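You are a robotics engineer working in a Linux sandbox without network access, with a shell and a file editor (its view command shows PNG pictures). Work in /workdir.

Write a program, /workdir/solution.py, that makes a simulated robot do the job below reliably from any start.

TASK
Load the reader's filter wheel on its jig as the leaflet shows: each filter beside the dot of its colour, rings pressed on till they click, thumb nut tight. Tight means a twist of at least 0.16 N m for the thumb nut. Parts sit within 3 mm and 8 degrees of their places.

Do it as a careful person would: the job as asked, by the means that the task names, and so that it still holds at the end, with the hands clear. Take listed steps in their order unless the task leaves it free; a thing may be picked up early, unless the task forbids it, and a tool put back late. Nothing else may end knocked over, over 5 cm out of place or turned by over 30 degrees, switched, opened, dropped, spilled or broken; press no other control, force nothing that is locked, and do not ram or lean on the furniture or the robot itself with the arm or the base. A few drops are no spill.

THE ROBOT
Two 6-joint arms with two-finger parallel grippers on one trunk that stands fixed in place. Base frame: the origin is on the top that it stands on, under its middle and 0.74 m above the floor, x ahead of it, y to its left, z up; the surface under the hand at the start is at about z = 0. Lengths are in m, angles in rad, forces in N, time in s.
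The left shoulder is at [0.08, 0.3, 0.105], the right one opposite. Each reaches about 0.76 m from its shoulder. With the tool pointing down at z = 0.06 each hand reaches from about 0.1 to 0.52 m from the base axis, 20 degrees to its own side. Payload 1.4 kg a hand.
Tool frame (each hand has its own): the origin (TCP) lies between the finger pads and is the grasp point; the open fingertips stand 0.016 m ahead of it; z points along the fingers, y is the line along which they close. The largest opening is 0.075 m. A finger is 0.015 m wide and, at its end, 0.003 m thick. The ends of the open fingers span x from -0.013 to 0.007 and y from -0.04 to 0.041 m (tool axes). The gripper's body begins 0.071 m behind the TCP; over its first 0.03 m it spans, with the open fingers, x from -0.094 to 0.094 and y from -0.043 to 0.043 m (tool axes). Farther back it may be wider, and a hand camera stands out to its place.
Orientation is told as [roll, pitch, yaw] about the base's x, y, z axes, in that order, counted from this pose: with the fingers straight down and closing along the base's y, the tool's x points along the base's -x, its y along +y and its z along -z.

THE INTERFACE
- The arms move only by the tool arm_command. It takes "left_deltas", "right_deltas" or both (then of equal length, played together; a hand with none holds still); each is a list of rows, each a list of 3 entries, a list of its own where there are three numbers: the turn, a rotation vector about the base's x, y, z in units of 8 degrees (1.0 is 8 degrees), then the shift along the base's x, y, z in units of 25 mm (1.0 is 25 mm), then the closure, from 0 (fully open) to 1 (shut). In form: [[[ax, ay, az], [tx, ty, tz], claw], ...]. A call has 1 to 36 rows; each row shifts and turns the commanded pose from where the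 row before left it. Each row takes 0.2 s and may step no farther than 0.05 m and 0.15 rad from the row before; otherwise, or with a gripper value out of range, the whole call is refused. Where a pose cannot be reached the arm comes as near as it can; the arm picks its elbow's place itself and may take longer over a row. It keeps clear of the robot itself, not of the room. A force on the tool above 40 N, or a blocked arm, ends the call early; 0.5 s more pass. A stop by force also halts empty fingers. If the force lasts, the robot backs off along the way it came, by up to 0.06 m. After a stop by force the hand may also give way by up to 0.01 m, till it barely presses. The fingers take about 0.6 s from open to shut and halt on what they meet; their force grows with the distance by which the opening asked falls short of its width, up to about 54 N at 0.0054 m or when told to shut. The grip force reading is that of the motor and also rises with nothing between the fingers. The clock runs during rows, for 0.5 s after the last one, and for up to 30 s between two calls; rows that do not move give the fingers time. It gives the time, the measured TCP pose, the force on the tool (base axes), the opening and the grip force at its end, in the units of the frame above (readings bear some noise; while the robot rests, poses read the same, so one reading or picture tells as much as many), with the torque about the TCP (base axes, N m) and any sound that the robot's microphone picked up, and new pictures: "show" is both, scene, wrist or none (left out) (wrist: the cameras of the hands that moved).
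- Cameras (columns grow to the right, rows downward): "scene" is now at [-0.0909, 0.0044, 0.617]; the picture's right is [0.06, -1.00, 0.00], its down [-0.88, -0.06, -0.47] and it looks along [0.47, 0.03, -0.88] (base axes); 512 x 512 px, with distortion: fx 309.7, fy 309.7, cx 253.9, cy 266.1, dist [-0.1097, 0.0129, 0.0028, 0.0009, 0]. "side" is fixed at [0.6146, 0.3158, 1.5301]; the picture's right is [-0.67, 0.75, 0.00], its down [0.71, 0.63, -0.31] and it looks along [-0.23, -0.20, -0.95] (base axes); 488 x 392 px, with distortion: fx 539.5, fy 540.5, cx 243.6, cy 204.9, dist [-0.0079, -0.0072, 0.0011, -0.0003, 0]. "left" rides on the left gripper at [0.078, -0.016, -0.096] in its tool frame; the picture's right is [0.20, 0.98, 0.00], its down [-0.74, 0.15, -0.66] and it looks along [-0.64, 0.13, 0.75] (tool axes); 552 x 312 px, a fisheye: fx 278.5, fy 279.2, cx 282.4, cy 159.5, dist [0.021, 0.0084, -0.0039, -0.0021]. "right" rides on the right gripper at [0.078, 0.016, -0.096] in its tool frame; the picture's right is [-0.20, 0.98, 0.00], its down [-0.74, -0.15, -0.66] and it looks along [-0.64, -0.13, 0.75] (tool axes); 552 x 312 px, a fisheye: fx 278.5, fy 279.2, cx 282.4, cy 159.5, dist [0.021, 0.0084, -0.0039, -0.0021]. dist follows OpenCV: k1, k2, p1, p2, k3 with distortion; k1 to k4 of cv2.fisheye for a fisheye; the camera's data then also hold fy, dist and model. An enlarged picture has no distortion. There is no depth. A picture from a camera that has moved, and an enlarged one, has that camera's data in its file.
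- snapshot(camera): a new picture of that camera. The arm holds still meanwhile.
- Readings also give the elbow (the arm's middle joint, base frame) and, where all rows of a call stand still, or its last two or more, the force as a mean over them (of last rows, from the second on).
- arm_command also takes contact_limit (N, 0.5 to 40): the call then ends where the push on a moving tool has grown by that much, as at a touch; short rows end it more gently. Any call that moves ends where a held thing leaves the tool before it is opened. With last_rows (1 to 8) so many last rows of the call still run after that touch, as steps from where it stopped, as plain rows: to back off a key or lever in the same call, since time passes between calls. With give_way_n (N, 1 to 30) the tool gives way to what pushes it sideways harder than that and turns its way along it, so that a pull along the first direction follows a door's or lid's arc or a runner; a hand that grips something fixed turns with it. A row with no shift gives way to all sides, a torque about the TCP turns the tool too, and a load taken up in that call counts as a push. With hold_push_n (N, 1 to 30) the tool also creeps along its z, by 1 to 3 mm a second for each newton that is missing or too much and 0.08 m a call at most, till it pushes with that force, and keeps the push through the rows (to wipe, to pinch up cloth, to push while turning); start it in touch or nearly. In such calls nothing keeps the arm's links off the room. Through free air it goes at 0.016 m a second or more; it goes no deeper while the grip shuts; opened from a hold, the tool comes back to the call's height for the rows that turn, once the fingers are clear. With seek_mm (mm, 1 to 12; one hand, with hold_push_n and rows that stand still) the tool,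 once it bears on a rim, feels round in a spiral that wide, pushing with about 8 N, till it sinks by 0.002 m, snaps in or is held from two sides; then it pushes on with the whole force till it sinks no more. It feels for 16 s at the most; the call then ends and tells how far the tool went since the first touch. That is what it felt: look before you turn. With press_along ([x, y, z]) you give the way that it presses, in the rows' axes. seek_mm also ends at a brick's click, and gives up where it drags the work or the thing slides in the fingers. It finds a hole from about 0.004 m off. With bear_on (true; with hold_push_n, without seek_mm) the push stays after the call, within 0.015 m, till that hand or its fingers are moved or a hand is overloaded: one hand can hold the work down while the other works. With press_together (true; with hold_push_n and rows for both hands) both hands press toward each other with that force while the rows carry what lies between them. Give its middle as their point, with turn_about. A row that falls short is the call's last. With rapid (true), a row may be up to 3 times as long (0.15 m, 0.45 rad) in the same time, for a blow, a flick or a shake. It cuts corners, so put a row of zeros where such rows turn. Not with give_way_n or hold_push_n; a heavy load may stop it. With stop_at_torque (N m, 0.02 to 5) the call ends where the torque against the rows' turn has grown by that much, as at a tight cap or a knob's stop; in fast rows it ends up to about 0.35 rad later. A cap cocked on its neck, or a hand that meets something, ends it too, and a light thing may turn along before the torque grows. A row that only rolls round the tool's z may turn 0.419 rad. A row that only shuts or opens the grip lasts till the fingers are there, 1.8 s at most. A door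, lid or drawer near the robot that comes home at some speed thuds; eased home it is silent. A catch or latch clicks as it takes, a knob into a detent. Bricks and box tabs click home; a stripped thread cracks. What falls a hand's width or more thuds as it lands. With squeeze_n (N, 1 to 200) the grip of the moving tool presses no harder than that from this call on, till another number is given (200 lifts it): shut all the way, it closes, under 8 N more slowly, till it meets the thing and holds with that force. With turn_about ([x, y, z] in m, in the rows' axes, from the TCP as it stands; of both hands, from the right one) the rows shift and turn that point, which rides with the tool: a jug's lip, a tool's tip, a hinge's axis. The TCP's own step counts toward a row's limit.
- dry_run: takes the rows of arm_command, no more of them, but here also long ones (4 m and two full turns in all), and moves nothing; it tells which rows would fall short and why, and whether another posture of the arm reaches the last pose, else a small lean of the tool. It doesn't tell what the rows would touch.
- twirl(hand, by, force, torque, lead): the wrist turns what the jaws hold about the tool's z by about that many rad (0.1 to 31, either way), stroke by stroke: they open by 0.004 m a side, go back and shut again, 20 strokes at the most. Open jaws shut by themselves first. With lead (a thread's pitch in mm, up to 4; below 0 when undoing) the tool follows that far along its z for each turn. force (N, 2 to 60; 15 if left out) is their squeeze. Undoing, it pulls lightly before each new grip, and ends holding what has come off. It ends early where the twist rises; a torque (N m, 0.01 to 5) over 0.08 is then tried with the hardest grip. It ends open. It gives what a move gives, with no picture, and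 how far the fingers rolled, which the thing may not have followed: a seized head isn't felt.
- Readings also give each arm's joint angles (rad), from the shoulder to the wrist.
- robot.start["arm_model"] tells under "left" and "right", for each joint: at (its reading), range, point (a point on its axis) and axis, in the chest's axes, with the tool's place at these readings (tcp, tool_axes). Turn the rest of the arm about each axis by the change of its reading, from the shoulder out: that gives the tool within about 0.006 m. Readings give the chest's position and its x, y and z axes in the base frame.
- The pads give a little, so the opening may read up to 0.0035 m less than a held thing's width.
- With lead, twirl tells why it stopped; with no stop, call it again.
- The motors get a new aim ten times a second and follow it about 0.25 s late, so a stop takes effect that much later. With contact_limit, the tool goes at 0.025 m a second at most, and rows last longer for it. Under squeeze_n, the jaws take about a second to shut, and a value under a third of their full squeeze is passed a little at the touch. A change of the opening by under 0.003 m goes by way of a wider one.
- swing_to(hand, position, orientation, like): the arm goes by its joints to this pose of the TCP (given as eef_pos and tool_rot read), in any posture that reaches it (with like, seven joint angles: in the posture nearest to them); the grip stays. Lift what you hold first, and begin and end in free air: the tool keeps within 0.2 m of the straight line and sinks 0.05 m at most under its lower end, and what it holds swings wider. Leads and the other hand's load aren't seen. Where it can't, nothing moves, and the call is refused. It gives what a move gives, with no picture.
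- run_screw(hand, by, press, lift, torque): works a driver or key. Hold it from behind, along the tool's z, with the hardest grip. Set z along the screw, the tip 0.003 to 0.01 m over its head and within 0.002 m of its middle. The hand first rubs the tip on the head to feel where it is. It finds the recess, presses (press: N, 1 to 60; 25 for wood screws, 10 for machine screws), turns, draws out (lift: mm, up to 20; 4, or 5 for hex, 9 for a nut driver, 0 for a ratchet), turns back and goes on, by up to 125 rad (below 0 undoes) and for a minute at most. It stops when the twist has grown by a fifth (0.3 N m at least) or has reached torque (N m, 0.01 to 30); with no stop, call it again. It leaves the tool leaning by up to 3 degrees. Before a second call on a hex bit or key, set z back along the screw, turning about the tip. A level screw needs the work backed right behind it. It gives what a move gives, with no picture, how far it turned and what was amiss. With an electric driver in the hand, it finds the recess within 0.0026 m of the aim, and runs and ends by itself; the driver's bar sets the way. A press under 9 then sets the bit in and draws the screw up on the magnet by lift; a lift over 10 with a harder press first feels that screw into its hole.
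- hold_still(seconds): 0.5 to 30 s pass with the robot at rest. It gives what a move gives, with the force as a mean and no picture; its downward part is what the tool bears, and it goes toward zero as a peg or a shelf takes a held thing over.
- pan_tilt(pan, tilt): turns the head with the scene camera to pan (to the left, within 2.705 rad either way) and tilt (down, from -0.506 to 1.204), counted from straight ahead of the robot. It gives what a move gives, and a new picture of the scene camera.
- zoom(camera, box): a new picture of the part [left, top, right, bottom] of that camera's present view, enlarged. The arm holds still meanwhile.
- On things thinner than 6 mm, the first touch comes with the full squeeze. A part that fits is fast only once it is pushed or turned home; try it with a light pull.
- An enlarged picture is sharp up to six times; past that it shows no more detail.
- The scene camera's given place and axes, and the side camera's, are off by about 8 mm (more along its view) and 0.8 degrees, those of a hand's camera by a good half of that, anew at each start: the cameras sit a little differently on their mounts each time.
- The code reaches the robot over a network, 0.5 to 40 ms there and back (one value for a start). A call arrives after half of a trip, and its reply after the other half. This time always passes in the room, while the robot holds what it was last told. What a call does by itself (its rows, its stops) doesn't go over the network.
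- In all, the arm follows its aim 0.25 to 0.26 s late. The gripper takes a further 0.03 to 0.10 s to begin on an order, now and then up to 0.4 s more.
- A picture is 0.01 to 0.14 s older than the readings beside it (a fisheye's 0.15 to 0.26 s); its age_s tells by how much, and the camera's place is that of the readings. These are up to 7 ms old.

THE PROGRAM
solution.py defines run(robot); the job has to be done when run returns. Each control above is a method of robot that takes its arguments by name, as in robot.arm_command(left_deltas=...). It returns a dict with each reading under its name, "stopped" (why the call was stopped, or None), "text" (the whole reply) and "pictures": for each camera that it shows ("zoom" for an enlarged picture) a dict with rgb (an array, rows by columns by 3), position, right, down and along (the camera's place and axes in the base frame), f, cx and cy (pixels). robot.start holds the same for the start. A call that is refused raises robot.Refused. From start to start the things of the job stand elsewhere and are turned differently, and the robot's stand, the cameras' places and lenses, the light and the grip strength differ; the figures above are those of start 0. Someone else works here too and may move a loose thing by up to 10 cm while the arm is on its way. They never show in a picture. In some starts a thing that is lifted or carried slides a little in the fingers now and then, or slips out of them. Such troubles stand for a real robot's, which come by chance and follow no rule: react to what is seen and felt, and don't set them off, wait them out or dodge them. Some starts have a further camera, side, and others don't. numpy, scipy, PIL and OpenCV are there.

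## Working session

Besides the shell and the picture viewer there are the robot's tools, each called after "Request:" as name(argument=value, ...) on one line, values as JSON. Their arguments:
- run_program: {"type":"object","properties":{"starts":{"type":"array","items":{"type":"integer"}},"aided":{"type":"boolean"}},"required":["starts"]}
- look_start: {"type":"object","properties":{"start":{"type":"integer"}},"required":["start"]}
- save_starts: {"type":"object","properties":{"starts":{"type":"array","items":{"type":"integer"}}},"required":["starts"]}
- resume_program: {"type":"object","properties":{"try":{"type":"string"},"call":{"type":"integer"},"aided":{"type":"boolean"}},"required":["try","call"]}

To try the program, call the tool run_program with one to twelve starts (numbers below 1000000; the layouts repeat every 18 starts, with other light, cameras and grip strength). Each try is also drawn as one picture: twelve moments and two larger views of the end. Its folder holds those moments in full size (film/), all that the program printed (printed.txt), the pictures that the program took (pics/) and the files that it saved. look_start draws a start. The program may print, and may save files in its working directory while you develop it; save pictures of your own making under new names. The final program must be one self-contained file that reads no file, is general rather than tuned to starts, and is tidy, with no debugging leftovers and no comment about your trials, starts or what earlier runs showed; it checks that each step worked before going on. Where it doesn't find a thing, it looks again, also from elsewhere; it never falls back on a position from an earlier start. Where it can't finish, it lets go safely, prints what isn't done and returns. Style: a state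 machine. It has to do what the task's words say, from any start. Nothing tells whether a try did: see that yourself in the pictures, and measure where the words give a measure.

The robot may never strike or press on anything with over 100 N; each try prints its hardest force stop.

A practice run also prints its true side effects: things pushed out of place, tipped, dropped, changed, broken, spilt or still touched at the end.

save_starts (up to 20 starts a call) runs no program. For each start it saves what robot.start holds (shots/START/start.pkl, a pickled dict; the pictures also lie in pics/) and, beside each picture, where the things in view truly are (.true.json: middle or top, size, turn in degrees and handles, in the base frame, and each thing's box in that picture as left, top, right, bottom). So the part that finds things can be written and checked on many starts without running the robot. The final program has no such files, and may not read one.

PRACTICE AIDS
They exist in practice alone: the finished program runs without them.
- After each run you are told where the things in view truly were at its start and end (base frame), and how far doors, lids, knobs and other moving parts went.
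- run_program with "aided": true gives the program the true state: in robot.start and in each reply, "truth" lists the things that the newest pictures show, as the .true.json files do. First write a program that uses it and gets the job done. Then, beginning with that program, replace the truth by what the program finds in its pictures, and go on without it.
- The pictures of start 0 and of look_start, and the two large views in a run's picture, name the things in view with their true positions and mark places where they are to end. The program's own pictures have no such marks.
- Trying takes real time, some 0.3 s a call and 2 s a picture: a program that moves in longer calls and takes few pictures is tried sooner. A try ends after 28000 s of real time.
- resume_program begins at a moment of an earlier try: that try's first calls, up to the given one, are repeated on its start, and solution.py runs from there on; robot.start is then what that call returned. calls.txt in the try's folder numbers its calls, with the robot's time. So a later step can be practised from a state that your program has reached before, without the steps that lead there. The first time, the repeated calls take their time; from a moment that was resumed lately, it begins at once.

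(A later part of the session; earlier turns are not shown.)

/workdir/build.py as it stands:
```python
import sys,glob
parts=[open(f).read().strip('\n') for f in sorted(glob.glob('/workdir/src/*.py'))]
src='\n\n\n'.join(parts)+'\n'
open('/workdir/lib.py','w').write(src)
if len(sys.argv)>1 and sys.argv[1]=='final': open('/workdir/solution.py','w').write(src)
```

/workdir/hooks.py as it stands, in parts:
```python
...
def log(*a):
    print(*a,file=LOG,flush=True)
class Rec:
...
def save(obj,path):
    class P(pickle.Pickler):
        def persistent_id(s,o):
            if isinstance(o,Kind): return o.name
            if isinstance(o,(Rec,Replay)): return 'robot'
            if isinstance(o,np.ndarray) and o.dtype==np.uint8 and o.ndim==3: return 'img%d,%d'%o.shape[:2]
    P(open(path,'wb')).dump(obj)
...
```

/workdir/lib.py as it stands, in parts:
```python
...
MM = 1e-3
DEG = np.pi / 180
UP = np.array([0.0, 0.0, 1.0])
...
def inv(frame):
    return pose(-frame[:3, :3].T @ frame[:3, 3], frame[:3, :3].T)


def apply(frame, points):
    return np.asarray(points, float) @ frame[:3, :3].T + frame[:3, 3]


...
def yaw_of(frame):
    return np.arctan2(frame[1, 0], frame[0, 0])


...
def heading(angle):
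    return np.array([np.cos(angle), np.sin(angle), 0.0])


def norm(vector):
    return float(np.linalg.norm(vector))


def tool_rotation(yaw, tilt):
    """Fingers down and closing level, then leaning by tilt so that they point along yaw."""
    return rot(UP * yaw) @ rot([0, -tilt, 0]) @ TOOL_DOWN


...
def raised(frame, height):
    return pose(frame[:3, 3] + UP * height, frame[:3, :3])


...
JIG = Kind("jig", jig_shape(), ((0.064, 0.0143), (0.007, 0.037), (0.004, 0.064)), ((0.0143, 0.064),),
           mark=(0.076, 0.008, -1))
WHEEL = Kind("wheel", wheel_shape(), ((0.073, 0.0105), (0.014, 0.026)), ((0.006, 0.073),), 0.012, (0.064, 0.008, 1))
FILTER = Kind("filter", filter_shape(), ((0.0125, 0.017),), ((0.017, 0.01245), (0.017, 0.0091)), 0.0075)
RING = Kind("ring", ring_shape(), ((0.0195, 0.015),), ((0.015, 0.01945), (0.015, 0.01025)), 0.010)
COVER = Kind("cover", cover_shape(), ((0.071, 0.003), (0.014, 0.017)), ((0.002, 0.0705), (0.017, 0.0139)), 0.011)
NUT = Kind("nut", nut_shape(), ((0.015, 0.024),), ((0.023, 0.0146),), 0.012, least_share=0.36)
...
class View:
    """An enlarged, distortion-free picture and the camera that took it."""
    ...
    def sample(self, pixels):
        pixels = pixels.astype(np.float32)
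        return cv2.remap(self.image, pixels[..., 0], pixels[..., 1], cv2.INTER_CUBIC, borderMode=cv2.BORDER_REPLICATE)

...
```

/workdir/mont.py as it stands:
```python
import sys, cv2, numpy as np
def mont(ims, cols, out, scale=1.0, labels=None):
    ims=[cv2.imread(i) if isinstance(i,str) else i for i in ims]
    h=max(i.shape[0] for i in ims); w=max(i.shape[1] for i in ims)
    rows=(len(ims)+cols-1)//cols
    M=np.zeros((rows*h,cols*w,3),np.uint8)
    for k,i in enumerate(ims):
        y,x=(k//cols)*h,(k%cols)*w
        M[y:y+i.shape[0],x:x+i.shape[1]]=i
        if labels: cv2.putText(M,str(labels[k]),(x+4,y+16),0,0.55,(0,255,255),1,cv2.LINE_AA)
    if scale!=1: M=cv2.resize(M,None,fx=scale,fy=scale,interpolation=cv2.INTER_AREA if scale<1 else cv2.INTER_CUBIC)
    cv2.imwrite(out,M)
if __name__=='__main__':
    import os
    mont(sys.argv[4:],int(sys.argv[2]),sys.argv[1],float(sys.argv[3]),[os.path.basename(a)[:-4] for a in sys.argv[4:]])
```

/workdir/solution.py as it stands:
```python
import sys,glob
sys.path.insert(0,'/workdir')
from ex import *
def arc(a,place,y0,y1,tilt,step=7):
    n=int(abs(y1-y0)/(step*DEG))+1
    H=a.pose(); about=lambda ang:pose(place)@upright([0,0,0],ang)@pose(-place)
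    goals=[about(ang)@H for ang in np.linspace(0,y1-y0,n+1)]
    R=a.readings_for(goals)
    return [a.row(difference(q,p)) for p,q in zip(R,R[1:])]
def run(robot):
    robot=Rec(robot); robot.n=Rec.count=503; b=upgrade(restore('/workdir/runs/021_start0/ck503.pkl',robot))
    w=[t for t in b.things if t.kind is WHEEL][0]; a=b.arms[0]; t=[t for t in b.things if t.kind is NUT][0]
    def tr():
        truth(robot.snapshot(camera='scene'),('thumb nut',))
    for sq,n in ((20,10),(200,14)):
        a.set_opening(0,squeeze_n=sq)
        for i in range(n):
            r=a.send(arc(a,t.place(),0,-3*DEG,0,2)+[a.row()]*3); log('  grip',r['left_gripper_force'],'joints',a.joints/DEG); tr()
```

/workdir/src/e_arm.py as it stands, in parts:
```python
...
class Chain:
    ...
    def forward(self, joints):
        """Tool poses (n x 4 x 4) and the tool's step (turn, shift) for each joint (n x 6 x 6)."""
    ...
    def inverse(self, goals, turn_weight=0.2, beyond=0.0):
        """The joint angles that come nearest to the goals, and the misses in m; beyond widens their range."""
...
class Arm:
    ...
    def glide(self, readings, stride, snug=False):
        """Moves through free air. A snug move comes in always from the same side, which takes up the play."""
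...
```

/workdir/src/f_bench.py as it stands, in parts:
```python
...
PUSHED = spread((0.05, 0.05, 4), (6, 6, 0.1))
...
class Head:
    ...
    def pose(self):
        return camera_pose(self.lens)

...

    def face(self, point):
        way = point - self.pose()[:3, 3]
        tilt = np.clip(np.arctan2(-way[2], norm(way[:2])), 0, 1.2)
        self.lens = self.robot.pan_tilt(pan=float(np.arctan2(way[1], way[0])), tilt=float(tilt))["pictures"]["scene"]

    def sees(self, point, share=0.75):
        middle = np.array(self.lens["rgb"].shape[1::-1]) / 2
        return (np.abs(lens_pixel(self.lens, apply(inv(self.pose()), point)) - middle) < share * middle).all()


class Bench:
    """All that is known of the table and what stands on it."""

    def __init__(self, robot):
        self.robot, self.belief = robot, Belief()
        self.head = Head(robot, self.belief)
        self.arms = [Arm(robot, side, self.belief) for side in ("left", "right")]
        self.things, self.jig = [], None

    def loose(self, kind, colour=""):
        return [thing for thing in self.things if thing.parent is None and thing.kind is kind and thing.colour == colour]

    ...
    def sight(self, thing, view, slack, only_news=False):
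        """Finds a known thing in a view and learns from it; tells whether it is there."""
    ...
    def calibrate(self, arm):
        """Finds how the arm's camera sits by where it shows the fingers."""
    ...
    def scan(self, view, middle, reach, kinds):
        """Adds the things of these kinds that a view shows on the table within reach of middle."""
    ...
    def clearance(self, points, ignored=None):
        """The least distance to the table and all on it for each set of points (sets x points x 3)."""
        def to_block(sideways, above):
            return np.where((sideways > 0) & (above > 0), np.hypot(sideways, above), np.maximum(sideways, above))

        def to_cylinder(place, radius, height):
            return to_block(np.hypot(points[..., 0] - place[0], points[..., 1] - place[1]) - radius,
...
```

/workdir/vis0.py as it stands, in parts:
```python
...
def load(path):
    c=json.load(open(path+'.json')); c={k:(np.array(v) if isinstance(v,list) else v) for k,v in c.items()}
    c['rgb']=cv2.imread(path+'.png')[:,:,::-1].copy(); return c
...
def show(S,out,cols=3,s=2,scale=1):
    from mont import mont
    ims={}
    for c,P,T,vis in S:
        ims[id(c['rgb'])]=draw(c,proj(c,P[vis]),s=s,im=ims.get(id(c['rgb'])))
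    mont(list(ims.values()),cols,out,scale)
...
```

```bash
cd /workdir && grep -c heard runs/022_start0/log.txt; cat runs/010_start0/solution.py; cut -c1-260 runs/010_start0/log.txt | head -50
```

```text
0
import sys
sys.path.insert(0,'/workdir')
from ex import *
def run(robot):
    robot=Rec(robot); robot.n=Rec.count=43; b=restore('/workdir/runs/009_start0/ck43.pkl',robot)
    w=[t for t in b.things if t.kind is WHEEL][0]; a=b.arms[0]; seat=pose([0,0,.0143])
    a.set_opening(.04); w.attach(b.jig,seat,spread((.1,.1,1.5),(.3,.3,.2)))
    a.move(raised(a.pose(),.04))
    def geo(a,things,c,hs,yaws,tilts):
        for h,y,ti in zip(hs,yaws,tilts):
            travel(b,a,pose(c+UP*h,tool_rotation(a.chain.azimuth(c)+y*DEG,ti*DEG)))
            for t,off,r,sl in things:
                v=b.look(a,t.place()+off,r); b.sight(t,v,sl)
    a.set_opening(.075)
    p0=apply(w.pose(),POCKET_RADIUS*heading(POCKET_ANGLES[5]))-w.place()
    geo(a,[(w,UP*.01,.09,FIXED),(b.jig,UP*.01,.12,FIXED),(w,p0+UP*.008,.022,FIXED),(b.jig,UP*.052,.02,FIXED)],w.place(),(.08,.08,.085,.11),(0,60,-60,0),(10,10,25,25))
    n=b.loose(NUT)[0]; geo(a,[(n,UP*.015,.022,PUSHED)],n.place(),(.07,.04,.05,.04),(0,0,-60,0),(10,5,-5,25))
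    n=b.loose(COVER)[0]; geo(a,[(n,UP*.005,.09,PUSHED),(n,UP*.012,.022,PUSHED)],n.place(),(.07,.04,.04),(0,60,0),(10,-5,25))
    park(b,a)
    a=b.arms[1]; travel(b,a,pose(a.chain.foot+[.3,0,.2],tool_rotation(0,10*DEG)))
    for n in (b.loose(FILTER,'yellow')[0],b.loose(FILTER,'purple')[0],min(b.loose(RING),key=lambda t:t.place()[1])):
        geo(a,[(n,UP*.01,.025,PUSHED)],n.place(),(.08,.04,.04,.045),(0,0,60,0),(10,0,-15,25))
    save(b,f'ck{Rec.count}.pkl')
[44] t=67.9 left rows 2 {} at [373.13  19.06  45.91] yaw -1 lean 7.5 open 40.3 F [ 1.  -1.   0.1] M [-0.03, 0.01, -0.02]  
[45] t=69.3 left rows 4 {} at [373.42  19.23  85.06] yaw -1 lean 7.5 open 40.3 F [ 0.1 -0.3 -0.4] M [-0.05, 0.0, 0.0]  
[46] t=70.4 left rows 2 {} at [373.52  19.24  85.62] yaw -1 lean 7.7 open 75.0 F [-1.   0.4 -2.2] M [-0.01, -0.02, 0.02]  
[47] t=73.6 left rows 13 {} at [375.71  21.12  93.12] yaw -41 lean 9.7 open 75.0 F [ 3.4 -1.4  1. ] M [0.04, -0.02, -0.01]  
  [48] match wheel share 0.59 n 373 at [373.41  17.31  15.46] d [-0.12  0.44 -0.54] [-2.07 -2.24  1.43] rest [-0.03  0.01  0.05]
  [49] match jig share 0.62 n 70 at [375.87  19.44  -0.44] d [ 0.19 -0.1   0.02] [ 0.12 -0.03 -0.16] rest [ 0.02 -0.01 -0.03]
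  [50] match wheel share 0.78 n 96 at [375.56  19.21  14.61] d [-0.03 -0.27 -0.04] [ 0.1  -0.06  0.44] rest [-0.01  0.02  0.07]
  [51] match jig share 0.89 n 25 at [375.65  19.27  -0.09] d [ 0.2   0.02 -0.  ] [ 0.1  -0.03  0.18] rest [-0.08  0.11  0.19]
[52] t=78.5 left rows 18 {} at [374.31  17.15  96.04] yaw 18 lean 10.1 open 75.0 F [-0.6  0.3 -0.3] M [-0.03, -0.01, -0.04]  
  [53] match wheel share 0.61 n 372 at [376.44  21.43  14.54] d [0.21 0.34 0.1 ] [1.04 2.31 0.21] rest [-0.01 -0.    0.01]
  [54] match jig share 0.73 n 88 at [375.81  19.24  -0.24] d [-0.3   0.01  0.03] [0.06 0.14 0.03] rest [0.   0.01 0.05]
  [55] match wheel share 0.63 n 92 at [375.45  19.    14.69] d [ 0.16 -0.06  0.1 ] [-0.01  0.08  0.37] rest [ 0.02 -0.04  0.3 ]
  [56] match jig share 0.87 n 26 at [375.76  19.33  -0.04] d [-0.33  0.12 -0.  ] [0.11 0.25 0.24] rest [ 0.11  0.02 -0.15]
[57] t=86.3 left rows 33 {} at [376.12  19.99  99.04] yaw -101 lean 25.0 open 75.0 F [-1.6  0.8 -0.7] M [-0.05, 0.01, -0.01]  
  [58] match wheel share 0.54 n 308 at [374.15  17.1   15.1 ] d [-0.04  0.07 -0.06] [-1.34 -1.79  0.69] rest [-0.   -0.01  0.  ]
  [59] match jig share 0.54 n 43 at [375.76  18.83  -0.22] d [-0.07 -0.15 -0.13] [ 0.05 -0.15  0.05] rest [ 0.04 -0.56 -0.21]
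  [60] match wheel share 0.59 n 110 at [375.41  18.65  14.48] d [ 0.02 -0.14  0.07] [-0.04 -0.12  0.08] rest [0.03 0.02 0.1 ]
  [61] match jig share 0.20 n 7 at [375.54  19.02  -0.37] d [ 0.19 -0.17 -0.11] [-0.03  0.09 -0.1 ] rest [-1.21 -5.55 -4.05]
[62] t=91.3 left rows 19 {} at [374.68  19.66 123.3 ] yaw -42 lean 25.0 open 75.0 F [-2.3  1.9 -1.8] M [-0.02, -0.01, 0.01]  
  [63] match wheel share 0.63 n 272 at [375.97  18.5   14.52] d [0.1  0.15 0.  ] [ 0.57 -0.24  0.11] rest [-0.01  0.01  0.01]
  [64] match jig share 0.83 n 75 at [375.11  19.15  -0.25] d [0.11 0.08 0.1 ] [-0.43  0.33  0.01] rest [-0.09  0.04  0.05]
  [65] match wheel share 0.54 n 119 at [375.19  18.7   14.33] d [-0.02  0.14 -0.1 ] [-0.18  0.17 -0.1 ] rest [-0.04  0.02  0.04]
  [66] match jig share 0.98 n 40 at [375.52  18.75  -0.13] d [ 0.   -0.14 -0.08] [ 0.04 -0.03  0.14] rest [-0.13  0.14  0.18]
[67] t=94.8 left rows 11 {} at [469.52 152.76  71.38] yaw -20 lean 9.6 open 75.0 F [ 2.3 -0.6  0.5] M [-0.01, 0.04, -0.03]  
  [68] match nut share 0.43 n 48 at [468.9  152.19   0.85] d [ 0.24 -0.75  1.23] [-1.01 -1.22  0.87] rest [ 0.06  0.01 -0.01]
[69] t=96.6 left rows 5 {} at [470.29 153.67  42.19] yaw -19 lean 5.7 open 75.0 F [-1.9  1.   1.7] M [0.03, -0.23, 0.02]  
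  [70] match nut share 0.53 n 59 at [467.65 152.66   1.52] d [ 0.3  -0.28  0.26] [-2.25 -0.75  1.53] rest [0.01 0.01 0.  ]
[71] t=101.4 left rows 19 {} at [468.25 152.76  47.65] yaw -80 lean 5.6 open 75.0 F [ 2.8 -0.8  1.4] M [-0.01, 0.04, 0.01]  
  [72] match nut share 0.41 n 46 at [469.54 150.54  -1.27] d [ 0.24  0.02 -1.37] [ 0.2  -2.09 -1.41] rest [-0.    0.01 -0.02]
[73] t=106.1 left rows 19 {} at [470.31 153.43  41.43] yaw -20 lean 25.0 open 75.0 F [1.3 0.6 1.8] M [0.02, 0.06, -0.02]  
  [74] match nut share 0.41 n 46 at [467.5  152.67   1.04] d [ 0.03 -0.25  0.52] [-1.83  0.04  0.9 ] rest [ 0.01  0.   -0.  ]
[75] t=109.6 left rows 13 {} at [466.41 350.68  69.73] yaw 7 lean 10.1 open 75.0 F [ 1.  -0.3  0.6] M [0.01, 0.0, 0.0]  
  [76] match cover share 0.86 n 174 at [467.31 349.15   0.74] d [ 0.3  -0.48  0.27] [ 1.21 -1.61  0.59] rest [ 0.    0.   -0.01]
  [77] match cover share 0.72 n 79 at [466.61 350.61  -0.  ] d [ 0.02  0.44 -4.14] [-0.15 -0.02 -0.16] rest [-0.08 -0.02  0.05]
[78] t=113.9 left rows 17 {} at [466.   350.21  40.18] yaw 67 lean 4.8 open 75.0 F [-2.6 -1.7 -0.1] M [-0.01, -0.02, -0.01]  
  [79] match cover share 0.86 n 180 at [466.29 351.93   0.56] d [-0.05  0.09 -0.03] [-0.49  1.1   0.41] rest [ 0.   -0.    0.01]
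  [80] match cover share 0.75 n 81 at [466.37 350.66   0.02] d [-0.28  0.28 -0.38] [-0.13 -0.28 -0.14] rest [-0.02 -0.03 -0.01]
[81] t=118.7 left rows 19 {} at [465.77 350.5   41.02] yaw 7 lean 25.0 open 75.0 F [-0.4  0.   0.8] M [0.0, 0.02, 0.03]  
  [82] match cover share 0.80 n 162 at [465.89 349.11   0.59] d [ 0.23 -0.55 -0.06] [-0.76 -1.63  0.42] rest [ 0.01  0.   -0.01]
  [83] match cover share 0.51 n 59 at [466.79 350.52   0.2 ] d [ 0.18 -0.11 -1.05] [0.04 0.02 0.02] rest [ 0.01  0.01 -0.  ]
[84] t=125.3 left rows 28 {} at [ 99.74 530.09 198.7 ] yaw 77 lean 6.1 open 75.0 F [-0.3 -2.  -2.3] M [-0.02, 0.0, 0.03]  
[85] t=130.5 right rows 23 {} at [ 359.7 -300.2  200. ] yaw -0 lean 9.9 open 75.1 F [-1.8  0.4 -0.7] M [0.01, -0.02, -0.02]  
[86] t=133.8 right rows 14 {} at [ 282.7 -221.1   80. ] yaw 19 lean 10.1 open 75.1 F [3.3 0.3 1. ] M [0.02, 0.03, 0.02]  
  [87] match filter share 0.77 n 124 at [ 294.96 -220.02   -2.89] d [-0.38  1.16 -0.91] [12.13  1.73 -2.87] rest [-0. -0.  0.]
[88] t=136.1 right rows 7 {} at [ 281.29 -221.63   39.8 ] yaw 20 lean 0.2 open 75.1 F [-3.  -0.6 -0.5] M [-0.02, 0.02, 0.0]  
  [89] match filter share 0.70 n 112 at [ 287.97 -220.81    4.19] d [-0.06 -0.05 -1.7 ] [ 1.72 -0.39  4.21] rest [-0.01 -0.    0.01]
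[90] t=140.0 right rows 16 {} at [ 284.88 -221.64   40.24] yaw 79 lean 15.0 open 75.1 F [-0.6  0.7  1.5] M [0.03, 0.04, 0.0]  
  [91] match filter share 0.79 n 126 at [ 289.89 -218.09    1.46] d [ 0.14  0.71 -2.13] [-1.21 -0.2   1.48] rest [-0.01 -0.    0.01]
[92] t=144.2 right rows 17 {} at [ 281.92 -223.12   45.8 ] yaw 20 lean 24.8 open 75.1 F [0.5 1.2 0.2] M [0.0, 0.02, -0.01]  
  [93] match filter share 0.64 n 103 at [ 293.01 -217.43   -0.24] d [-0.3  -0.21 -2.12] [ 1.49  0.13 -0.22] rest [ 0. -0. -0.]
```

```bash
cd /workdir && python3 - <<'EOF'
import json,glob,pickle,numpy as np
for s in range(18):
    T={}
    for f in glob.glob(f'shots/{s}/pics/*.true.json'):
        for t in json.load(open(f))['things']:
            T[(t['name'],tuple(t['centre']))]=t
    job=[t for t in T.values() if any(k in t['name'] for k in ('filter','ring','dust cover','thumb nut'))]
    oth=[t for t in T.values() if t not in job]
    ys=[t['centre'][1] for t in job]; xs=[t['centre'][0] for t in job]
    st=pickle.load(open(f'shots/{s}/start.pkl','rb'))
    d=min([(round(np.hypot(*(np.array(a['centre'][:2])-b['centre'][:2])),3),a['name'],b['name'],b['foot_top_z'][1]) for a in job for b in oth] or [0])
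    print(s,len(job),'x',min(xs),max(xs),'y',min(ys),max(ys),'pan',st['head pan, tilt'],'others',len(oth),(min(t['centre'][1] for t in oth),max(t['centre'][1] for t in oth)) if oth else '',d)
EOF
```

```text
0 15 x 0.172 0.564 y -0.308 0.35 pan [0.063, 1.082] others 1 (-0.431, -0.431) (np.float64(0.142), 'green filter', 'red sample tube', 0.125)
1 15 x 0.176 0.593 y -0.306 0.325 pan [0.087, 1.023] others 1 (-0.431, -0.431) (np.float64(0.135), 'yellow filter', 'red sample tube', 0.125)
2 15 x 0.139 0.511 y -0.361 0.338 pan [0.061, 0.984] others 1 (-0.431, -0.431) (np.float64(0.13), 'green filter', 'red sample tube', 0.125)
3 15 x 0.212 0.556 y -0.38 0.408 pan [0.065, 0.887] others 1 (-0.431, -0.431) (np.float64(0.052), 'green filter', 'red sample tube', 0.125)
4 15 x 0.106 0.601 y -0.368 0.24 pan [0.009, 0.955] others 1 (-0.431, -0.431) (np.float64(0.065), 'green filter', 'red sample tube', 0.125)
5 15 x 0.103 0.528 y -0.316 0.378 pan [0.035, 1.009] others 1 (-0.431, -0.431) (np.float64(0.119), 'green filter', 'red sample tube', 0.125)
6 15 x 0.125 0.585 y -0.371 0.389 pan [0.019, 1.051] others 1 (-0.431, -0.431) (np.float64(0.095), 'green filter', 'red sample tube', 0.125)
7 15 x 0.218 0.526 y -0.362 0.37 pan [0.063, 0.942] others 1 (-0.431, -0.431) (np.float64(0.114), 'retaining ring', 'red sample tube', 0.125)
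8 15 x 0.174 0.545 y -0.524 0.21 pan [-0.169, 1.018] others 1 (-0.132, -0.132) (np.float64(0.147), 'thumb nut', 'wheel leaflet', 0.265)
9 15 x 0.127 0.562 y -0.383 0.329 pan [0.017, 1.047] others 1 (-0.431, -0.431) (np.float64(0.084), 'green filter', 'red sample tube', 0.125)
10 15 x 0.137 0.525 y -0.531 0.15 pan [-0.323, 0.976] others 1 (-0.095, -0.095) (np.float64(0.26), 'thumb nut', 'wheel leaflet', 0.265)
11 15 x 0.13 0.544 y 0.086 0.76 pan [0.731, 0.925] others 1 (-0.29, -0.29) (np.float64(0.465), 'retaining ring', 'rotor leaflet', 0.265)
12 15 x 0.176 0.596 y -0.353 0.338 pan [-0.026, 0.96] others 1 (-0.431, -0.431) (np.float64(0.103), 'green filter', 'red sample tube', 0.125)
13 15 x 0.191 0.516 y -0.427 0.209 pan [-0.173, 1.002] others 1 (-0.531, -0.531) (np.float64(0.12), 'retaining ring', 'red sample tube', 0.125)
14 15 x 0.122 0.53 y -0.363 0.273 pan [-0.019, 1.052] others 1 (-0.431, -0.431) (np.float64(0.1), 'yellow filter', 'red sample tube', 0.125)
15 15 x 0.107 0.561 y -0.403 0.22 pan [-0.045, 0.946] others 1 (-0.531, -0.531) (np.float64(0.129), 'retaining ring', 'red sample tube', 0.125)
16 15 x 0.159 0.531 y -0.37 0.343 pan [0.031, 0.962] others 1 (-0.431, -0.431) (np.float64(0.13), 'retaining ring', 'red sample tube', 0.125)
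17 15 x 0.142 0.509 y -0.519 0.181 pan [-0.304, 1.049] others 1 (-0.152, -0.152) (np.float64(0.2), 'retaining ring', 'wheel leaflet', 0.265)
```

```bash
cd /workdir && python3 - <<'EOF'
import json,glob
for s in (3,4,8,11,13):
    for f in glob.glob(f'shots/{s}/pics/*.true.json'):
        for t in json.load(open(f))['things']:
            if not any(k in t['name'] for k in ('filter','ring','dust cover','thumb nut')) or 'green' in t['name']: print(s,f[-16:],t)
EOF
ls shots/3/pics shots/4/pics shots/13/pics shots/8/pics| grep png; python3 mont.py tmp/a.png 3 1 shots/3/pics/000_scene.png shots/4/pics/000_scene.png shots/13/pics/000_scene.png shots/8/pics/000_scene.png shots/11/pics/000_scene.png shots/0/pics/000_side.png
```

```text
3 0_side.true.json {'name': 'green filter', 'centre': [0.26, -0.38, 0.009], 'size': [0.025, 0.024, 0.017], 'yaw': 6.0, 'tilt': 0, 'foot_top_z': [0.0, 0.017]}
3 0_side.true.json {'name': 'red sample tube', 'centre': [0.268, -0.431, 0.065], 'size': [0.022, 0.022, 0.12], 'yaw': -90.0, 'tilt': 2, 'foot_top_z': [0.005, 0.125]}
3 _scene.true.json {'name': 'green filter', 'centre': [0.26, -0.38, 0.009], 'size': [0.025, 0.024, 0.017], 'yaw': 6.0, 'tilt': 0, 'foot_top_z': [0.0, 0.017], 'box': [439, 333, 454, 347]}
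3 _scene.true.json {'name': 'red sample tube', 'centre': [0.268, -0.431, 0.065], 'size': [0.022, 0.022, 0.12], 'yaw': -90.0, 'tilt': 2, 'foot_top_z': [0.005, 0.125]}
3 _right.true.json {'name': 'green filter', 'centre': [0.26, -0.38, 0.009], 'size': [0.025, 0.024, 0.017], 'yaw': 6.0, 'tilt': 0, 'foot_top_z': [0.0, 0.017], 'box': [99, -99, 156, -49]}
3 _right.true.json {'name': 'red sample tube', 'centre': [0.268, -0.431, 0.065], 'size': [0.022, 0.022, 0.12], 'yaw': -90.0, 'tilt': 2, 'foot_top_z': [0.005, 0.125], 'box': [-22, -64, 72, 20]}
3 0_left.true.json {'name': 'green filter', 'centre': [0.26, -0.38, 0.009], 'size': [0.025, 0.024, 0.017], 'yaw': 6.0, 'tilt': 0, 'foot_top_z': [0.0, 0.017]}
3 0_left.true.json {'name': 'red sample tube', 'centre': [0.268, -0.431, 0.065], 'size': [0.022, 0.022, 0.12], 'yaw': -90.0, 'tilt': 2, 'foot_top_z': [0.005, 0.125]}
4 0_side.true.json {'name': 'green filter', 'centre': [0.251, -0.368, 0.009], 'size': [0.025, 0.024, 0.017], 'yaw': -125.0, 'tilt': 0, 'foot_top_z': [0.0, 0.017], 'box': [173, 157, 180, 166]}
4 0_side.true.json {'name': 'red sample tube', 'centre': [0.268, -0.431, 0.065], 'size': [0.022, 0.022, 0.12], 'yaw': -90.0, 'tilt': 2, 'foot_top_z': [0.005, 0.125], 'box': [155, 139, 162, 147]}
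4 _scene.true.json {'name': 'green filter', 'centre': [0.251, -0.368, 0.009], 'size': [0.025, 0.024, 0.017], 'yaw': -125.0, 'tilt': 0, 'foot_top_z': [0.0, 0.017], 'box': [394, 294, 406, 305]}
4 _scene.true.json {'name': 'red sample tube', 'centre': [0.268, -0.431, 0.065], 'size': [0.022, 0.022, 0.12], 'yaw': -90.0, 'tilt': 2, 'foot_top_z': [0.005, 0.125]}
4 _right.true.json {'name': 'green filter', 'centre': [0.251, -0.368, 0.009], 'size': [0.025, 0.024, 0.017], 'yaw': -125.0, 'tilt': 0, 'foot_top_z': [0.0, 0.017], 'box': [105, -108, 164, -57]}
4 _right.true.json {'name': 'red sample tube', 'centre': [0.268, -0.431, 0.065], 'size': [0.022, 0.022, 0.12], 'yaw': -90.0, 'tilt': 2, 'foot_top_z': [0.005, 0.125], 'box': [-26, -50, 68, 34]}
4 0_left.true.json {'name': 'green filter', 'centre': [0.251, -0.368, 0.009], 'size': [0.025, 0.024, 0.017], 'yaw': -125.0, 'tilt': 0, 'foot_top_z': [0.0, 0.017]}
4 0_left.true.json {'name': 'red sample tube', 'centre': [0.268, -0.431, 0.065], 'size': [0.022, 0.022, 0.12], 'yaw': -90.0, 'tilt': 2, 'foot_top_z': [0.005, 0.125]}
8 0_side.true.json {'name': 'green filter', 'centre': [0.382, -0.524, 0.009], 'size': [0.025, 0.024, 0.017], 'yaw': 45.0, 'tilt': 0, 'foot_top_z': [0.0, 0.017]}
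8 0_side.true.json {'name': 'wheel leaflet', 'centre': [0.628, -0.132, 0.133], 'size': [0.42, 0.193, 0.265], 'yaw': -89.0, 'tilt': 0, 'foot_top_z': [0.0, 0.265], 'box': [148, 153, 232, 238]}
8 _scene.true.json {'name': 'green filter', 'centre': [0.382, -0.524, 0.009], 'size': [0.025, 0.024, 0.017], 'yaw': 45.0, 'tilt': 0, 'foot_top_z': [0.0, 0.017]}
8 _scene.true.json {'name': 'wheel leaflet', 'centre': [0.628, -0.132, 0.133], 'size': [0.42, 0.193, 0.265], 'yaw': -89.0, 'tilt': 0, 'foot_top_z': [0.0, 0.265], 'box': [175, 92, 327, 209]}
8 _right.true.json {'name': 'green filter', 'centre': [0.382, -0.524, 0.009], 'size': [0.025, 0.024, 0.017], 'yaw': 45.0, 'tilt': 0, 'foot_top_z': [0.0, 0.017], 'box': [69, 91, 97, 121]}
8 _right.true.json {'name': 'wheel leaflet', 'centre': [0.628, -0.132, 0.133], 'size': [0.42, 0.193, 0.265], 'yaw': -89.0, 'tilt': 0, 'foot_top_z': [0.0, 0.265], 'box': [281, 94, 606, 450]}
8 0_left.true.json {'name': 'green filter', 'centre': [0.382, -0.524, 0.009], 'size': [0.025, 0.024, 0.017], 'yaw': 45.0, 'tilt': 0, 'foot_top_z': [0.0, 0.017]}
8 0_left.true.json {'name': 'wheel leaflet', 'centre': [0.628, -0.132, 0.133], 'size': [0.42, 0.193, 0.265], 'yaw': -89.0, 'tilt': 0, 'foot_top_z': [0.0, 0.265], 'box': [-42, 123, 154, 431]}
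11 0_side.true.json {'name': 'green filter', 'centre': [0.308, 0.161, 0.009], 'size': [0.025, 0.024, 0.017], 'yaw': -103.0, 'tilt': 0, 'foot_top_z': [0.0, 0.017], 'box': [263, 213, 268, 218]}
11 0_side.true.json {'name': 'rotor leaflet', 'centre': [0.571, -0.29, 0.133], 'size': [0.42, 0.193, 0.265], 'yaw': -90.0, 'tilt': 0, 'foot_top_z': [0.0, 0.265], 'box': [222, 147, 282, 199]}
11 _scene.true.json {'name': 'green filter', 'centre': [0.308, 0.161, 0.009], 'size': [0.025, 0.024, 0.017], 'yaw': -103.0, 'tilt': 0, 'foot_top_z': [0.0, 0.017], 'box': [317, 284, 328, 296]}
11 _scene.true.json {'name': 'rotor leaflet', 'centre': [0.571, -0.29, 0.133], 'size': [0.42, 0.193, 0.265], 'yaw': -90.0, 'tilt': 0, 'foot_top_z': [0.0, 0.265], 'box': [425, 196, 550, 387]}
11 _right.true.json {'name': 'green filter', 'centre': [0.308, 0.161, 0.009], 'size': [0.025, 0.024, 0.017], 'yaw': -103.0, 'tilt': 0, 'foot_top_z': [0.0, 0.017]}
11 _right.true.json {'name': 'rotor leaflet', 'centre': [0.571, -0.29, 0.133], 'size': [0.42, 0.193, 0.265], 'yaw': -90.0, 'tilt': 0, 'foot_top_z': [0.0, 0.265], 'box': [91, 101, 589, 434]}
11 0_left.true.json {'name': 'green filter', 'centre': [0.308, 0.161, 0.009], 'size': [0.025, 0.024, 0.017], 'yaw': -103.0, 'tilt': 0, 'foot_top_z': [0.0, 0.017], 'box': [99, -88, 153, -40]}
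11 0_left.true.json {'name': 'rotor leaflet', 'centre': [0.571, -0.29, 0.133], 'size': [0.42, 0.193, 0.265], 'yaw': -90.0, 'tilt': 0, 'foot_top_z': [0.0, 0.265], 'box': [-39, 76, 33, 232]}
13 0_side.true.json {'name': 'green filter', 'centre': [0.225, -0.372, 0.009], 'size': [0.025, 0.024, 0.017], 'yaw': -103.0, 'tilt': 0, 'foot_top_z': [0.0, 0.017]}
13 0_side.true.json {'name': 'red sample tube', 'centre': [0.268, -0.531, 0.065], 'size': [0.022, 0.022, 0.12], 'yaw': -90.0, 'tilt': 2, 'foot_top_z': [0.005, 0.125]}
13 _scene.true.json {'name': 'green filter', 'centre': [0.225, -0.372, 0.009], 'size': [0.025, 0.024, 0.017], 'yaw': -103.0, 'tilt': 0, 'foot_top_z': [0.0, 0.017], 'box': [381, 275, 391, 288]}
13 _scene.true.json {'name': 'red sample tube', 'centre': [0.268, -0.531, 0.065], 'size': [0.022, 0.022, 0.12], 'yaw': -90.0, 'tilt': 2, 'foot_top_z': [0.005, 0.125], 'box': [445, 220, 469, 249]}
13 _right.true.json {'name': 'green filter', 'centre': [0.225, -0.372, 0.009], 'size': [0.025, 0.024, 0.017], 'yaw': -103.0, 'tilt': 0, 'foot_top_z': [0.0, 0.017], 'box': [113, -155, 180, -104]}
13 _right.true.json {'name': 'red sample tube', 'centre': [0.268, -0.531, 0.065], 'size': [0.022, 0.022, 0.12], 'yaw': -90.0, 'tilt': 2, 'foot_top_z': [0.005, 0.125], 'box': [-21, -17, 3, 18]}
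13 0_left.true.json {'name': 'green filter', 'centre': [0.225, -0.372, 0.009], 'size': [0.025, 0.024, 0.017], 'yaw': -103.0, 'tilt': 0, 'foot_top_z': [0.0, 0.017]}
13 0_left.true.json {'name': 'red sample tube', 'centre': [0.268, -0.531, 0.065], 'size': [0.022, 0.022, 0.12], 'yaw': -90.0, 'tilt': 2, 'foot_top_z': [0.005, 0.125]}
000_left.png
000_right.png
000_scene.png
000_side.png
000_left.png
000_right.png
000_scene.png
000_side.png
000_left.png
000_right.png
000_scene.png
000_side.png
000_left.png
000_right.png
000_scene.png
000_side.png
```

View /workdir/tmp/a.png

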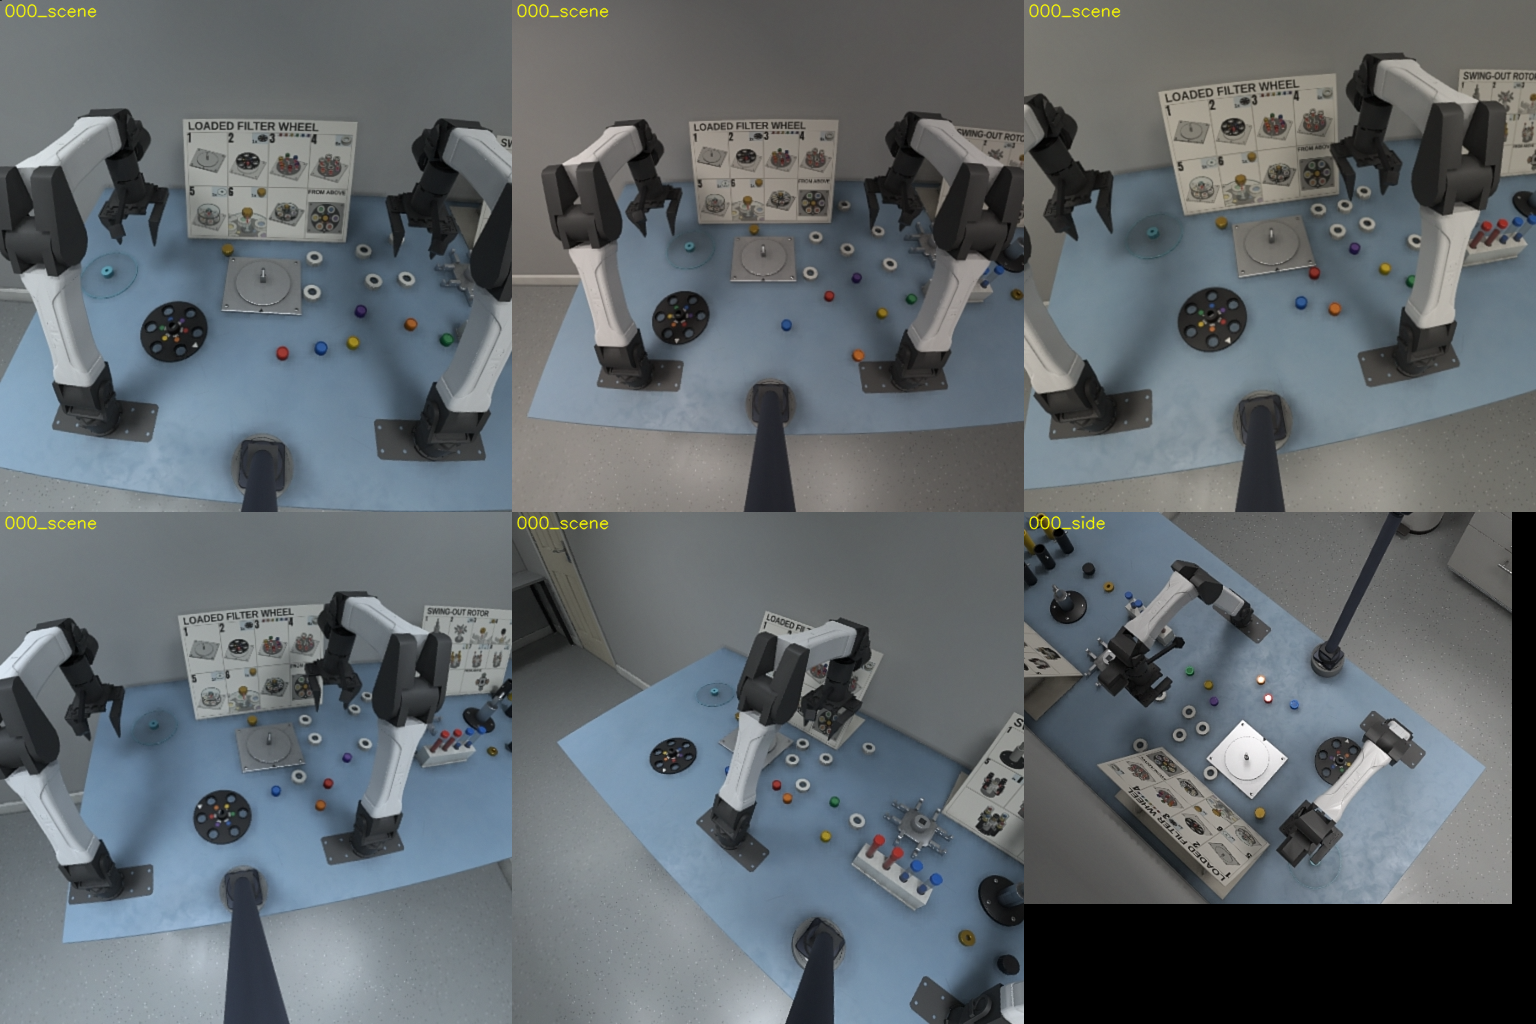

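```bash
cd /workdir && python3 - <<'EOF'
import re
p='src/f_bench.py'; s=open(p).read()
s=s.replace('''    def face(self, point):
        way = point - self.pose()[:3, 3]
        tilt = np.clip(np.arctan2(-way[2], norm(way[:2])), 0, 1.2)
        self.lens = self.robot.pan_tilt(pan=float(np.arctan2(way[1], way[0])), tilt=float(tilt))["pictures"]["scene"]
''','''    def face(self, point):
        """Turns to the point and returns the whole view."""
        way = point - self.pose()[:3, 3]
        tilt = np.clip(np.arctan2(-way[2], norm(way[:2])), 0, 1.2)
        lens = self.robot.pan_tilt(pan=float(np.arctan2(way[1], way[0])), tilt=float(tilt))["pictures"]["scene"]
        matrix = np.array([[lens["f"], 0, lens["cx"]], [0, lens["f"], lens["cy"]], [0, 0, 1]])
        self.lens = lens
        return View({**lens, "rgb": cv2.undistort(lens["rgb"], matrix, np.array(lens.get("dist", np.zeros(5))))}, self.camera)
''')
s=s.replace('''class Bench:
    """All that is known''','''class Clutter:
    """A map, in the jig's frame, of where something that isn't part of the job stands on the table."""

    CELL, REACH, HEIGHT = 4 * MM, 1.0, 0.135

    def __init__(self, jig, views):
        ticks = np.arange(-self.REACH, self.REACH, self.CELL)
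        self.jig, self.eye = jig, apply(inv(jig.pose()), views[0].pose[:3, 3])
        self.cells = np.stack(np.meshgrid(ticks, ticks, [0.0], indexing="ij"), axis=-1)[:, :, 0]
        tints = []
        for view in views:
            pixels = view.pixels(apply(jig.pose(), self.cells))
            light = np.log(np.maximum(view.sample(pixels), 1))
            shows = view.shows(pixels.reshape(-1, 2)).reshape(pixels.shape[:2]) & (light[..., 1] > 3.4)
            tints.append(np.where(shows[..., None], light[..., ::2] - light[..., 1:2], np.nan))
        tints = np.array(tints)
        table = np.nanmedian(tints[:, np.linalg.norm(self.cells - (0.15, 0, 0), axis=-1) < 0.2], axis=(0, 1))
        self.taken = ~(np.linalg.norm(tints - table, axis=-1) < 0.13).any(axis=0)
        self.distances = None

    def leave_out(self, things, feet):
        """Clears the places where the jig, its leaflet, these things and the arms' flat feet show."""
        frame, x, y = inv(self.jig.pose()), self.cells[..., 0], self.cells[..., 1]
        self.taken &= (np.abs(x) > 0.1) | (np.abs(y) > 0.11)
        self.taken &= (x > -0.11) | (np.abs(y) > 0.24)
        for foot in feet:
            self.taken &= (np.abs(apply(self.jig.pose(), self.cells) - foot) > (0.08, 0.13, 1)).any(axis=-1)
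        for thing in things:
            place = apply(frame, thing.place())
            shadow = (place - self.eye) * (1, 1, 0) * thing.kind.height / self.eye[2] / 2
            self.taken &= np.linalg.norm(self.cells - place - shadow, axis=-1) > thing.kind.radius + norm(shadow) + 4 * MM
        solid = cv2.morphologyEx(self.taken.astype(np.uint8), cv2.MORPH_OPEN, np.ones((3, 3), np.uint8))
        outside, inside = (cv2.distanceTransform(mask, cv2.DIST_L2, 5) for mask in (1 - solid, solid))
        self.distances = (outside - inside) * self.CELL

    def gaps(self, points):
        local = apply(inv(self.jig.pose()), points)
        cell = np.clip(np.round((local[..., :2] + self.REACH) / self.CELL).astype(int), 0, len(self.distances) - 1)
        return to_block(self.distances[cell[..., 0], cell[..., 1]], local[..., 2] - self.HEIGHT)


def to_block(sideways, above):
    """The distance from a block that stands on the table, below zero inside it."""
    return np.where((sideways > 0) & (above > 0), np.hypot(sideways, above), np.maximum(sideways, above))


class Bench:
    """All that is known''')
s=s.replace('''        def to_block(sideways, above):
            return np.where((sideways > 0) & (above > 0), np.hypot(sideways, above), np.maximum(sideways, above))

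''','')
s=s.replace("self.things, self.jig = [], None","self.things, self.jig, self.clutter = [], None, None")
open(p,'w').write(s)
EOF
python3 build.py
cat > solution.py <<'EOF'
import sys,glob,time
sys.path.insert(0,'/workdir')
from ex import *
import hooks
def park2(b,a):
    az=(85 if a.side=='left' else -85)*DEG
    goal=pose(a.chain.foot+.28*heading(az)+UP*.21,tool_rotation(az,25*DEG))
    mid=pose(a.chain.foot+.3*heading(0)+UP*.21,tool_rotation(0,25*DEG))
    up=a.chain.inverse(np.array([raised(a.reading,.07),mid,goal]),.03)[0]
    path=np.vstack([np.linspace(a.joints,up[0],3),np.linspace(up[0],up[1],12),np.linspace(up[1],up[2],14)])
    a.glide(a.chain.forward(path)[0][1:],.04)
def run(robot):
    robot=Rec(robot); b=Bench(robot); h=b.head
    C=h.pose(); mid=C[:3,3]-C[:3,2]*C[2,3]/C[2,2]
    pts=[np.array([.25,y,0]) for y in (-.45,.45,0)]
    views=[h.face(p) for p in pts]
    for a in b.arms:
        log('calib',b.calibrate(a)); park2(b,a)
    views+=[h.face(p) for p in pts]
    h.face(mid)
    v=b.view(h,mid+[.1,0,0],.45); b.scan(v,mid+[.1,0,0],.45,[JIG])
    b.jig=b.loose(JIG)[0]; b.sight(b.jig,b.view(h,b.jig.place(),.13),PUSHED)
    c=b.jig.place()
    for dy in (0,-.28,.28):
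        for dx in (-.18,.08):
            p=c+[dx,dy,0]
            if not h.sees(p,.5): h.face(p)
            t0=time.process_time(); b.scan(b.view(h,p,.2),p,.2,[WHEEL,COVER,FILTER,RING,NUT]); log('scan',time.process_time()-t0)
    for t in b.things: log('FOUND',t.name,t.place()*1e3,round(yaw_of(t.pose())/DEG,1))
    print(len(b.things),'things')
    b.clutter=Clutter(b.jig,views); raw=b.clutter.taken.copy(); b.clutter.leave_out(b.things,[a.chain.foot for a in b.arms])
    cv2.imwrite('clutter.png',(raw*90+(b.clutter.distances<0)*165).astype(np.uint8))
    save(b,'bench.pkl')
EOF
```

```text
(no output)
```

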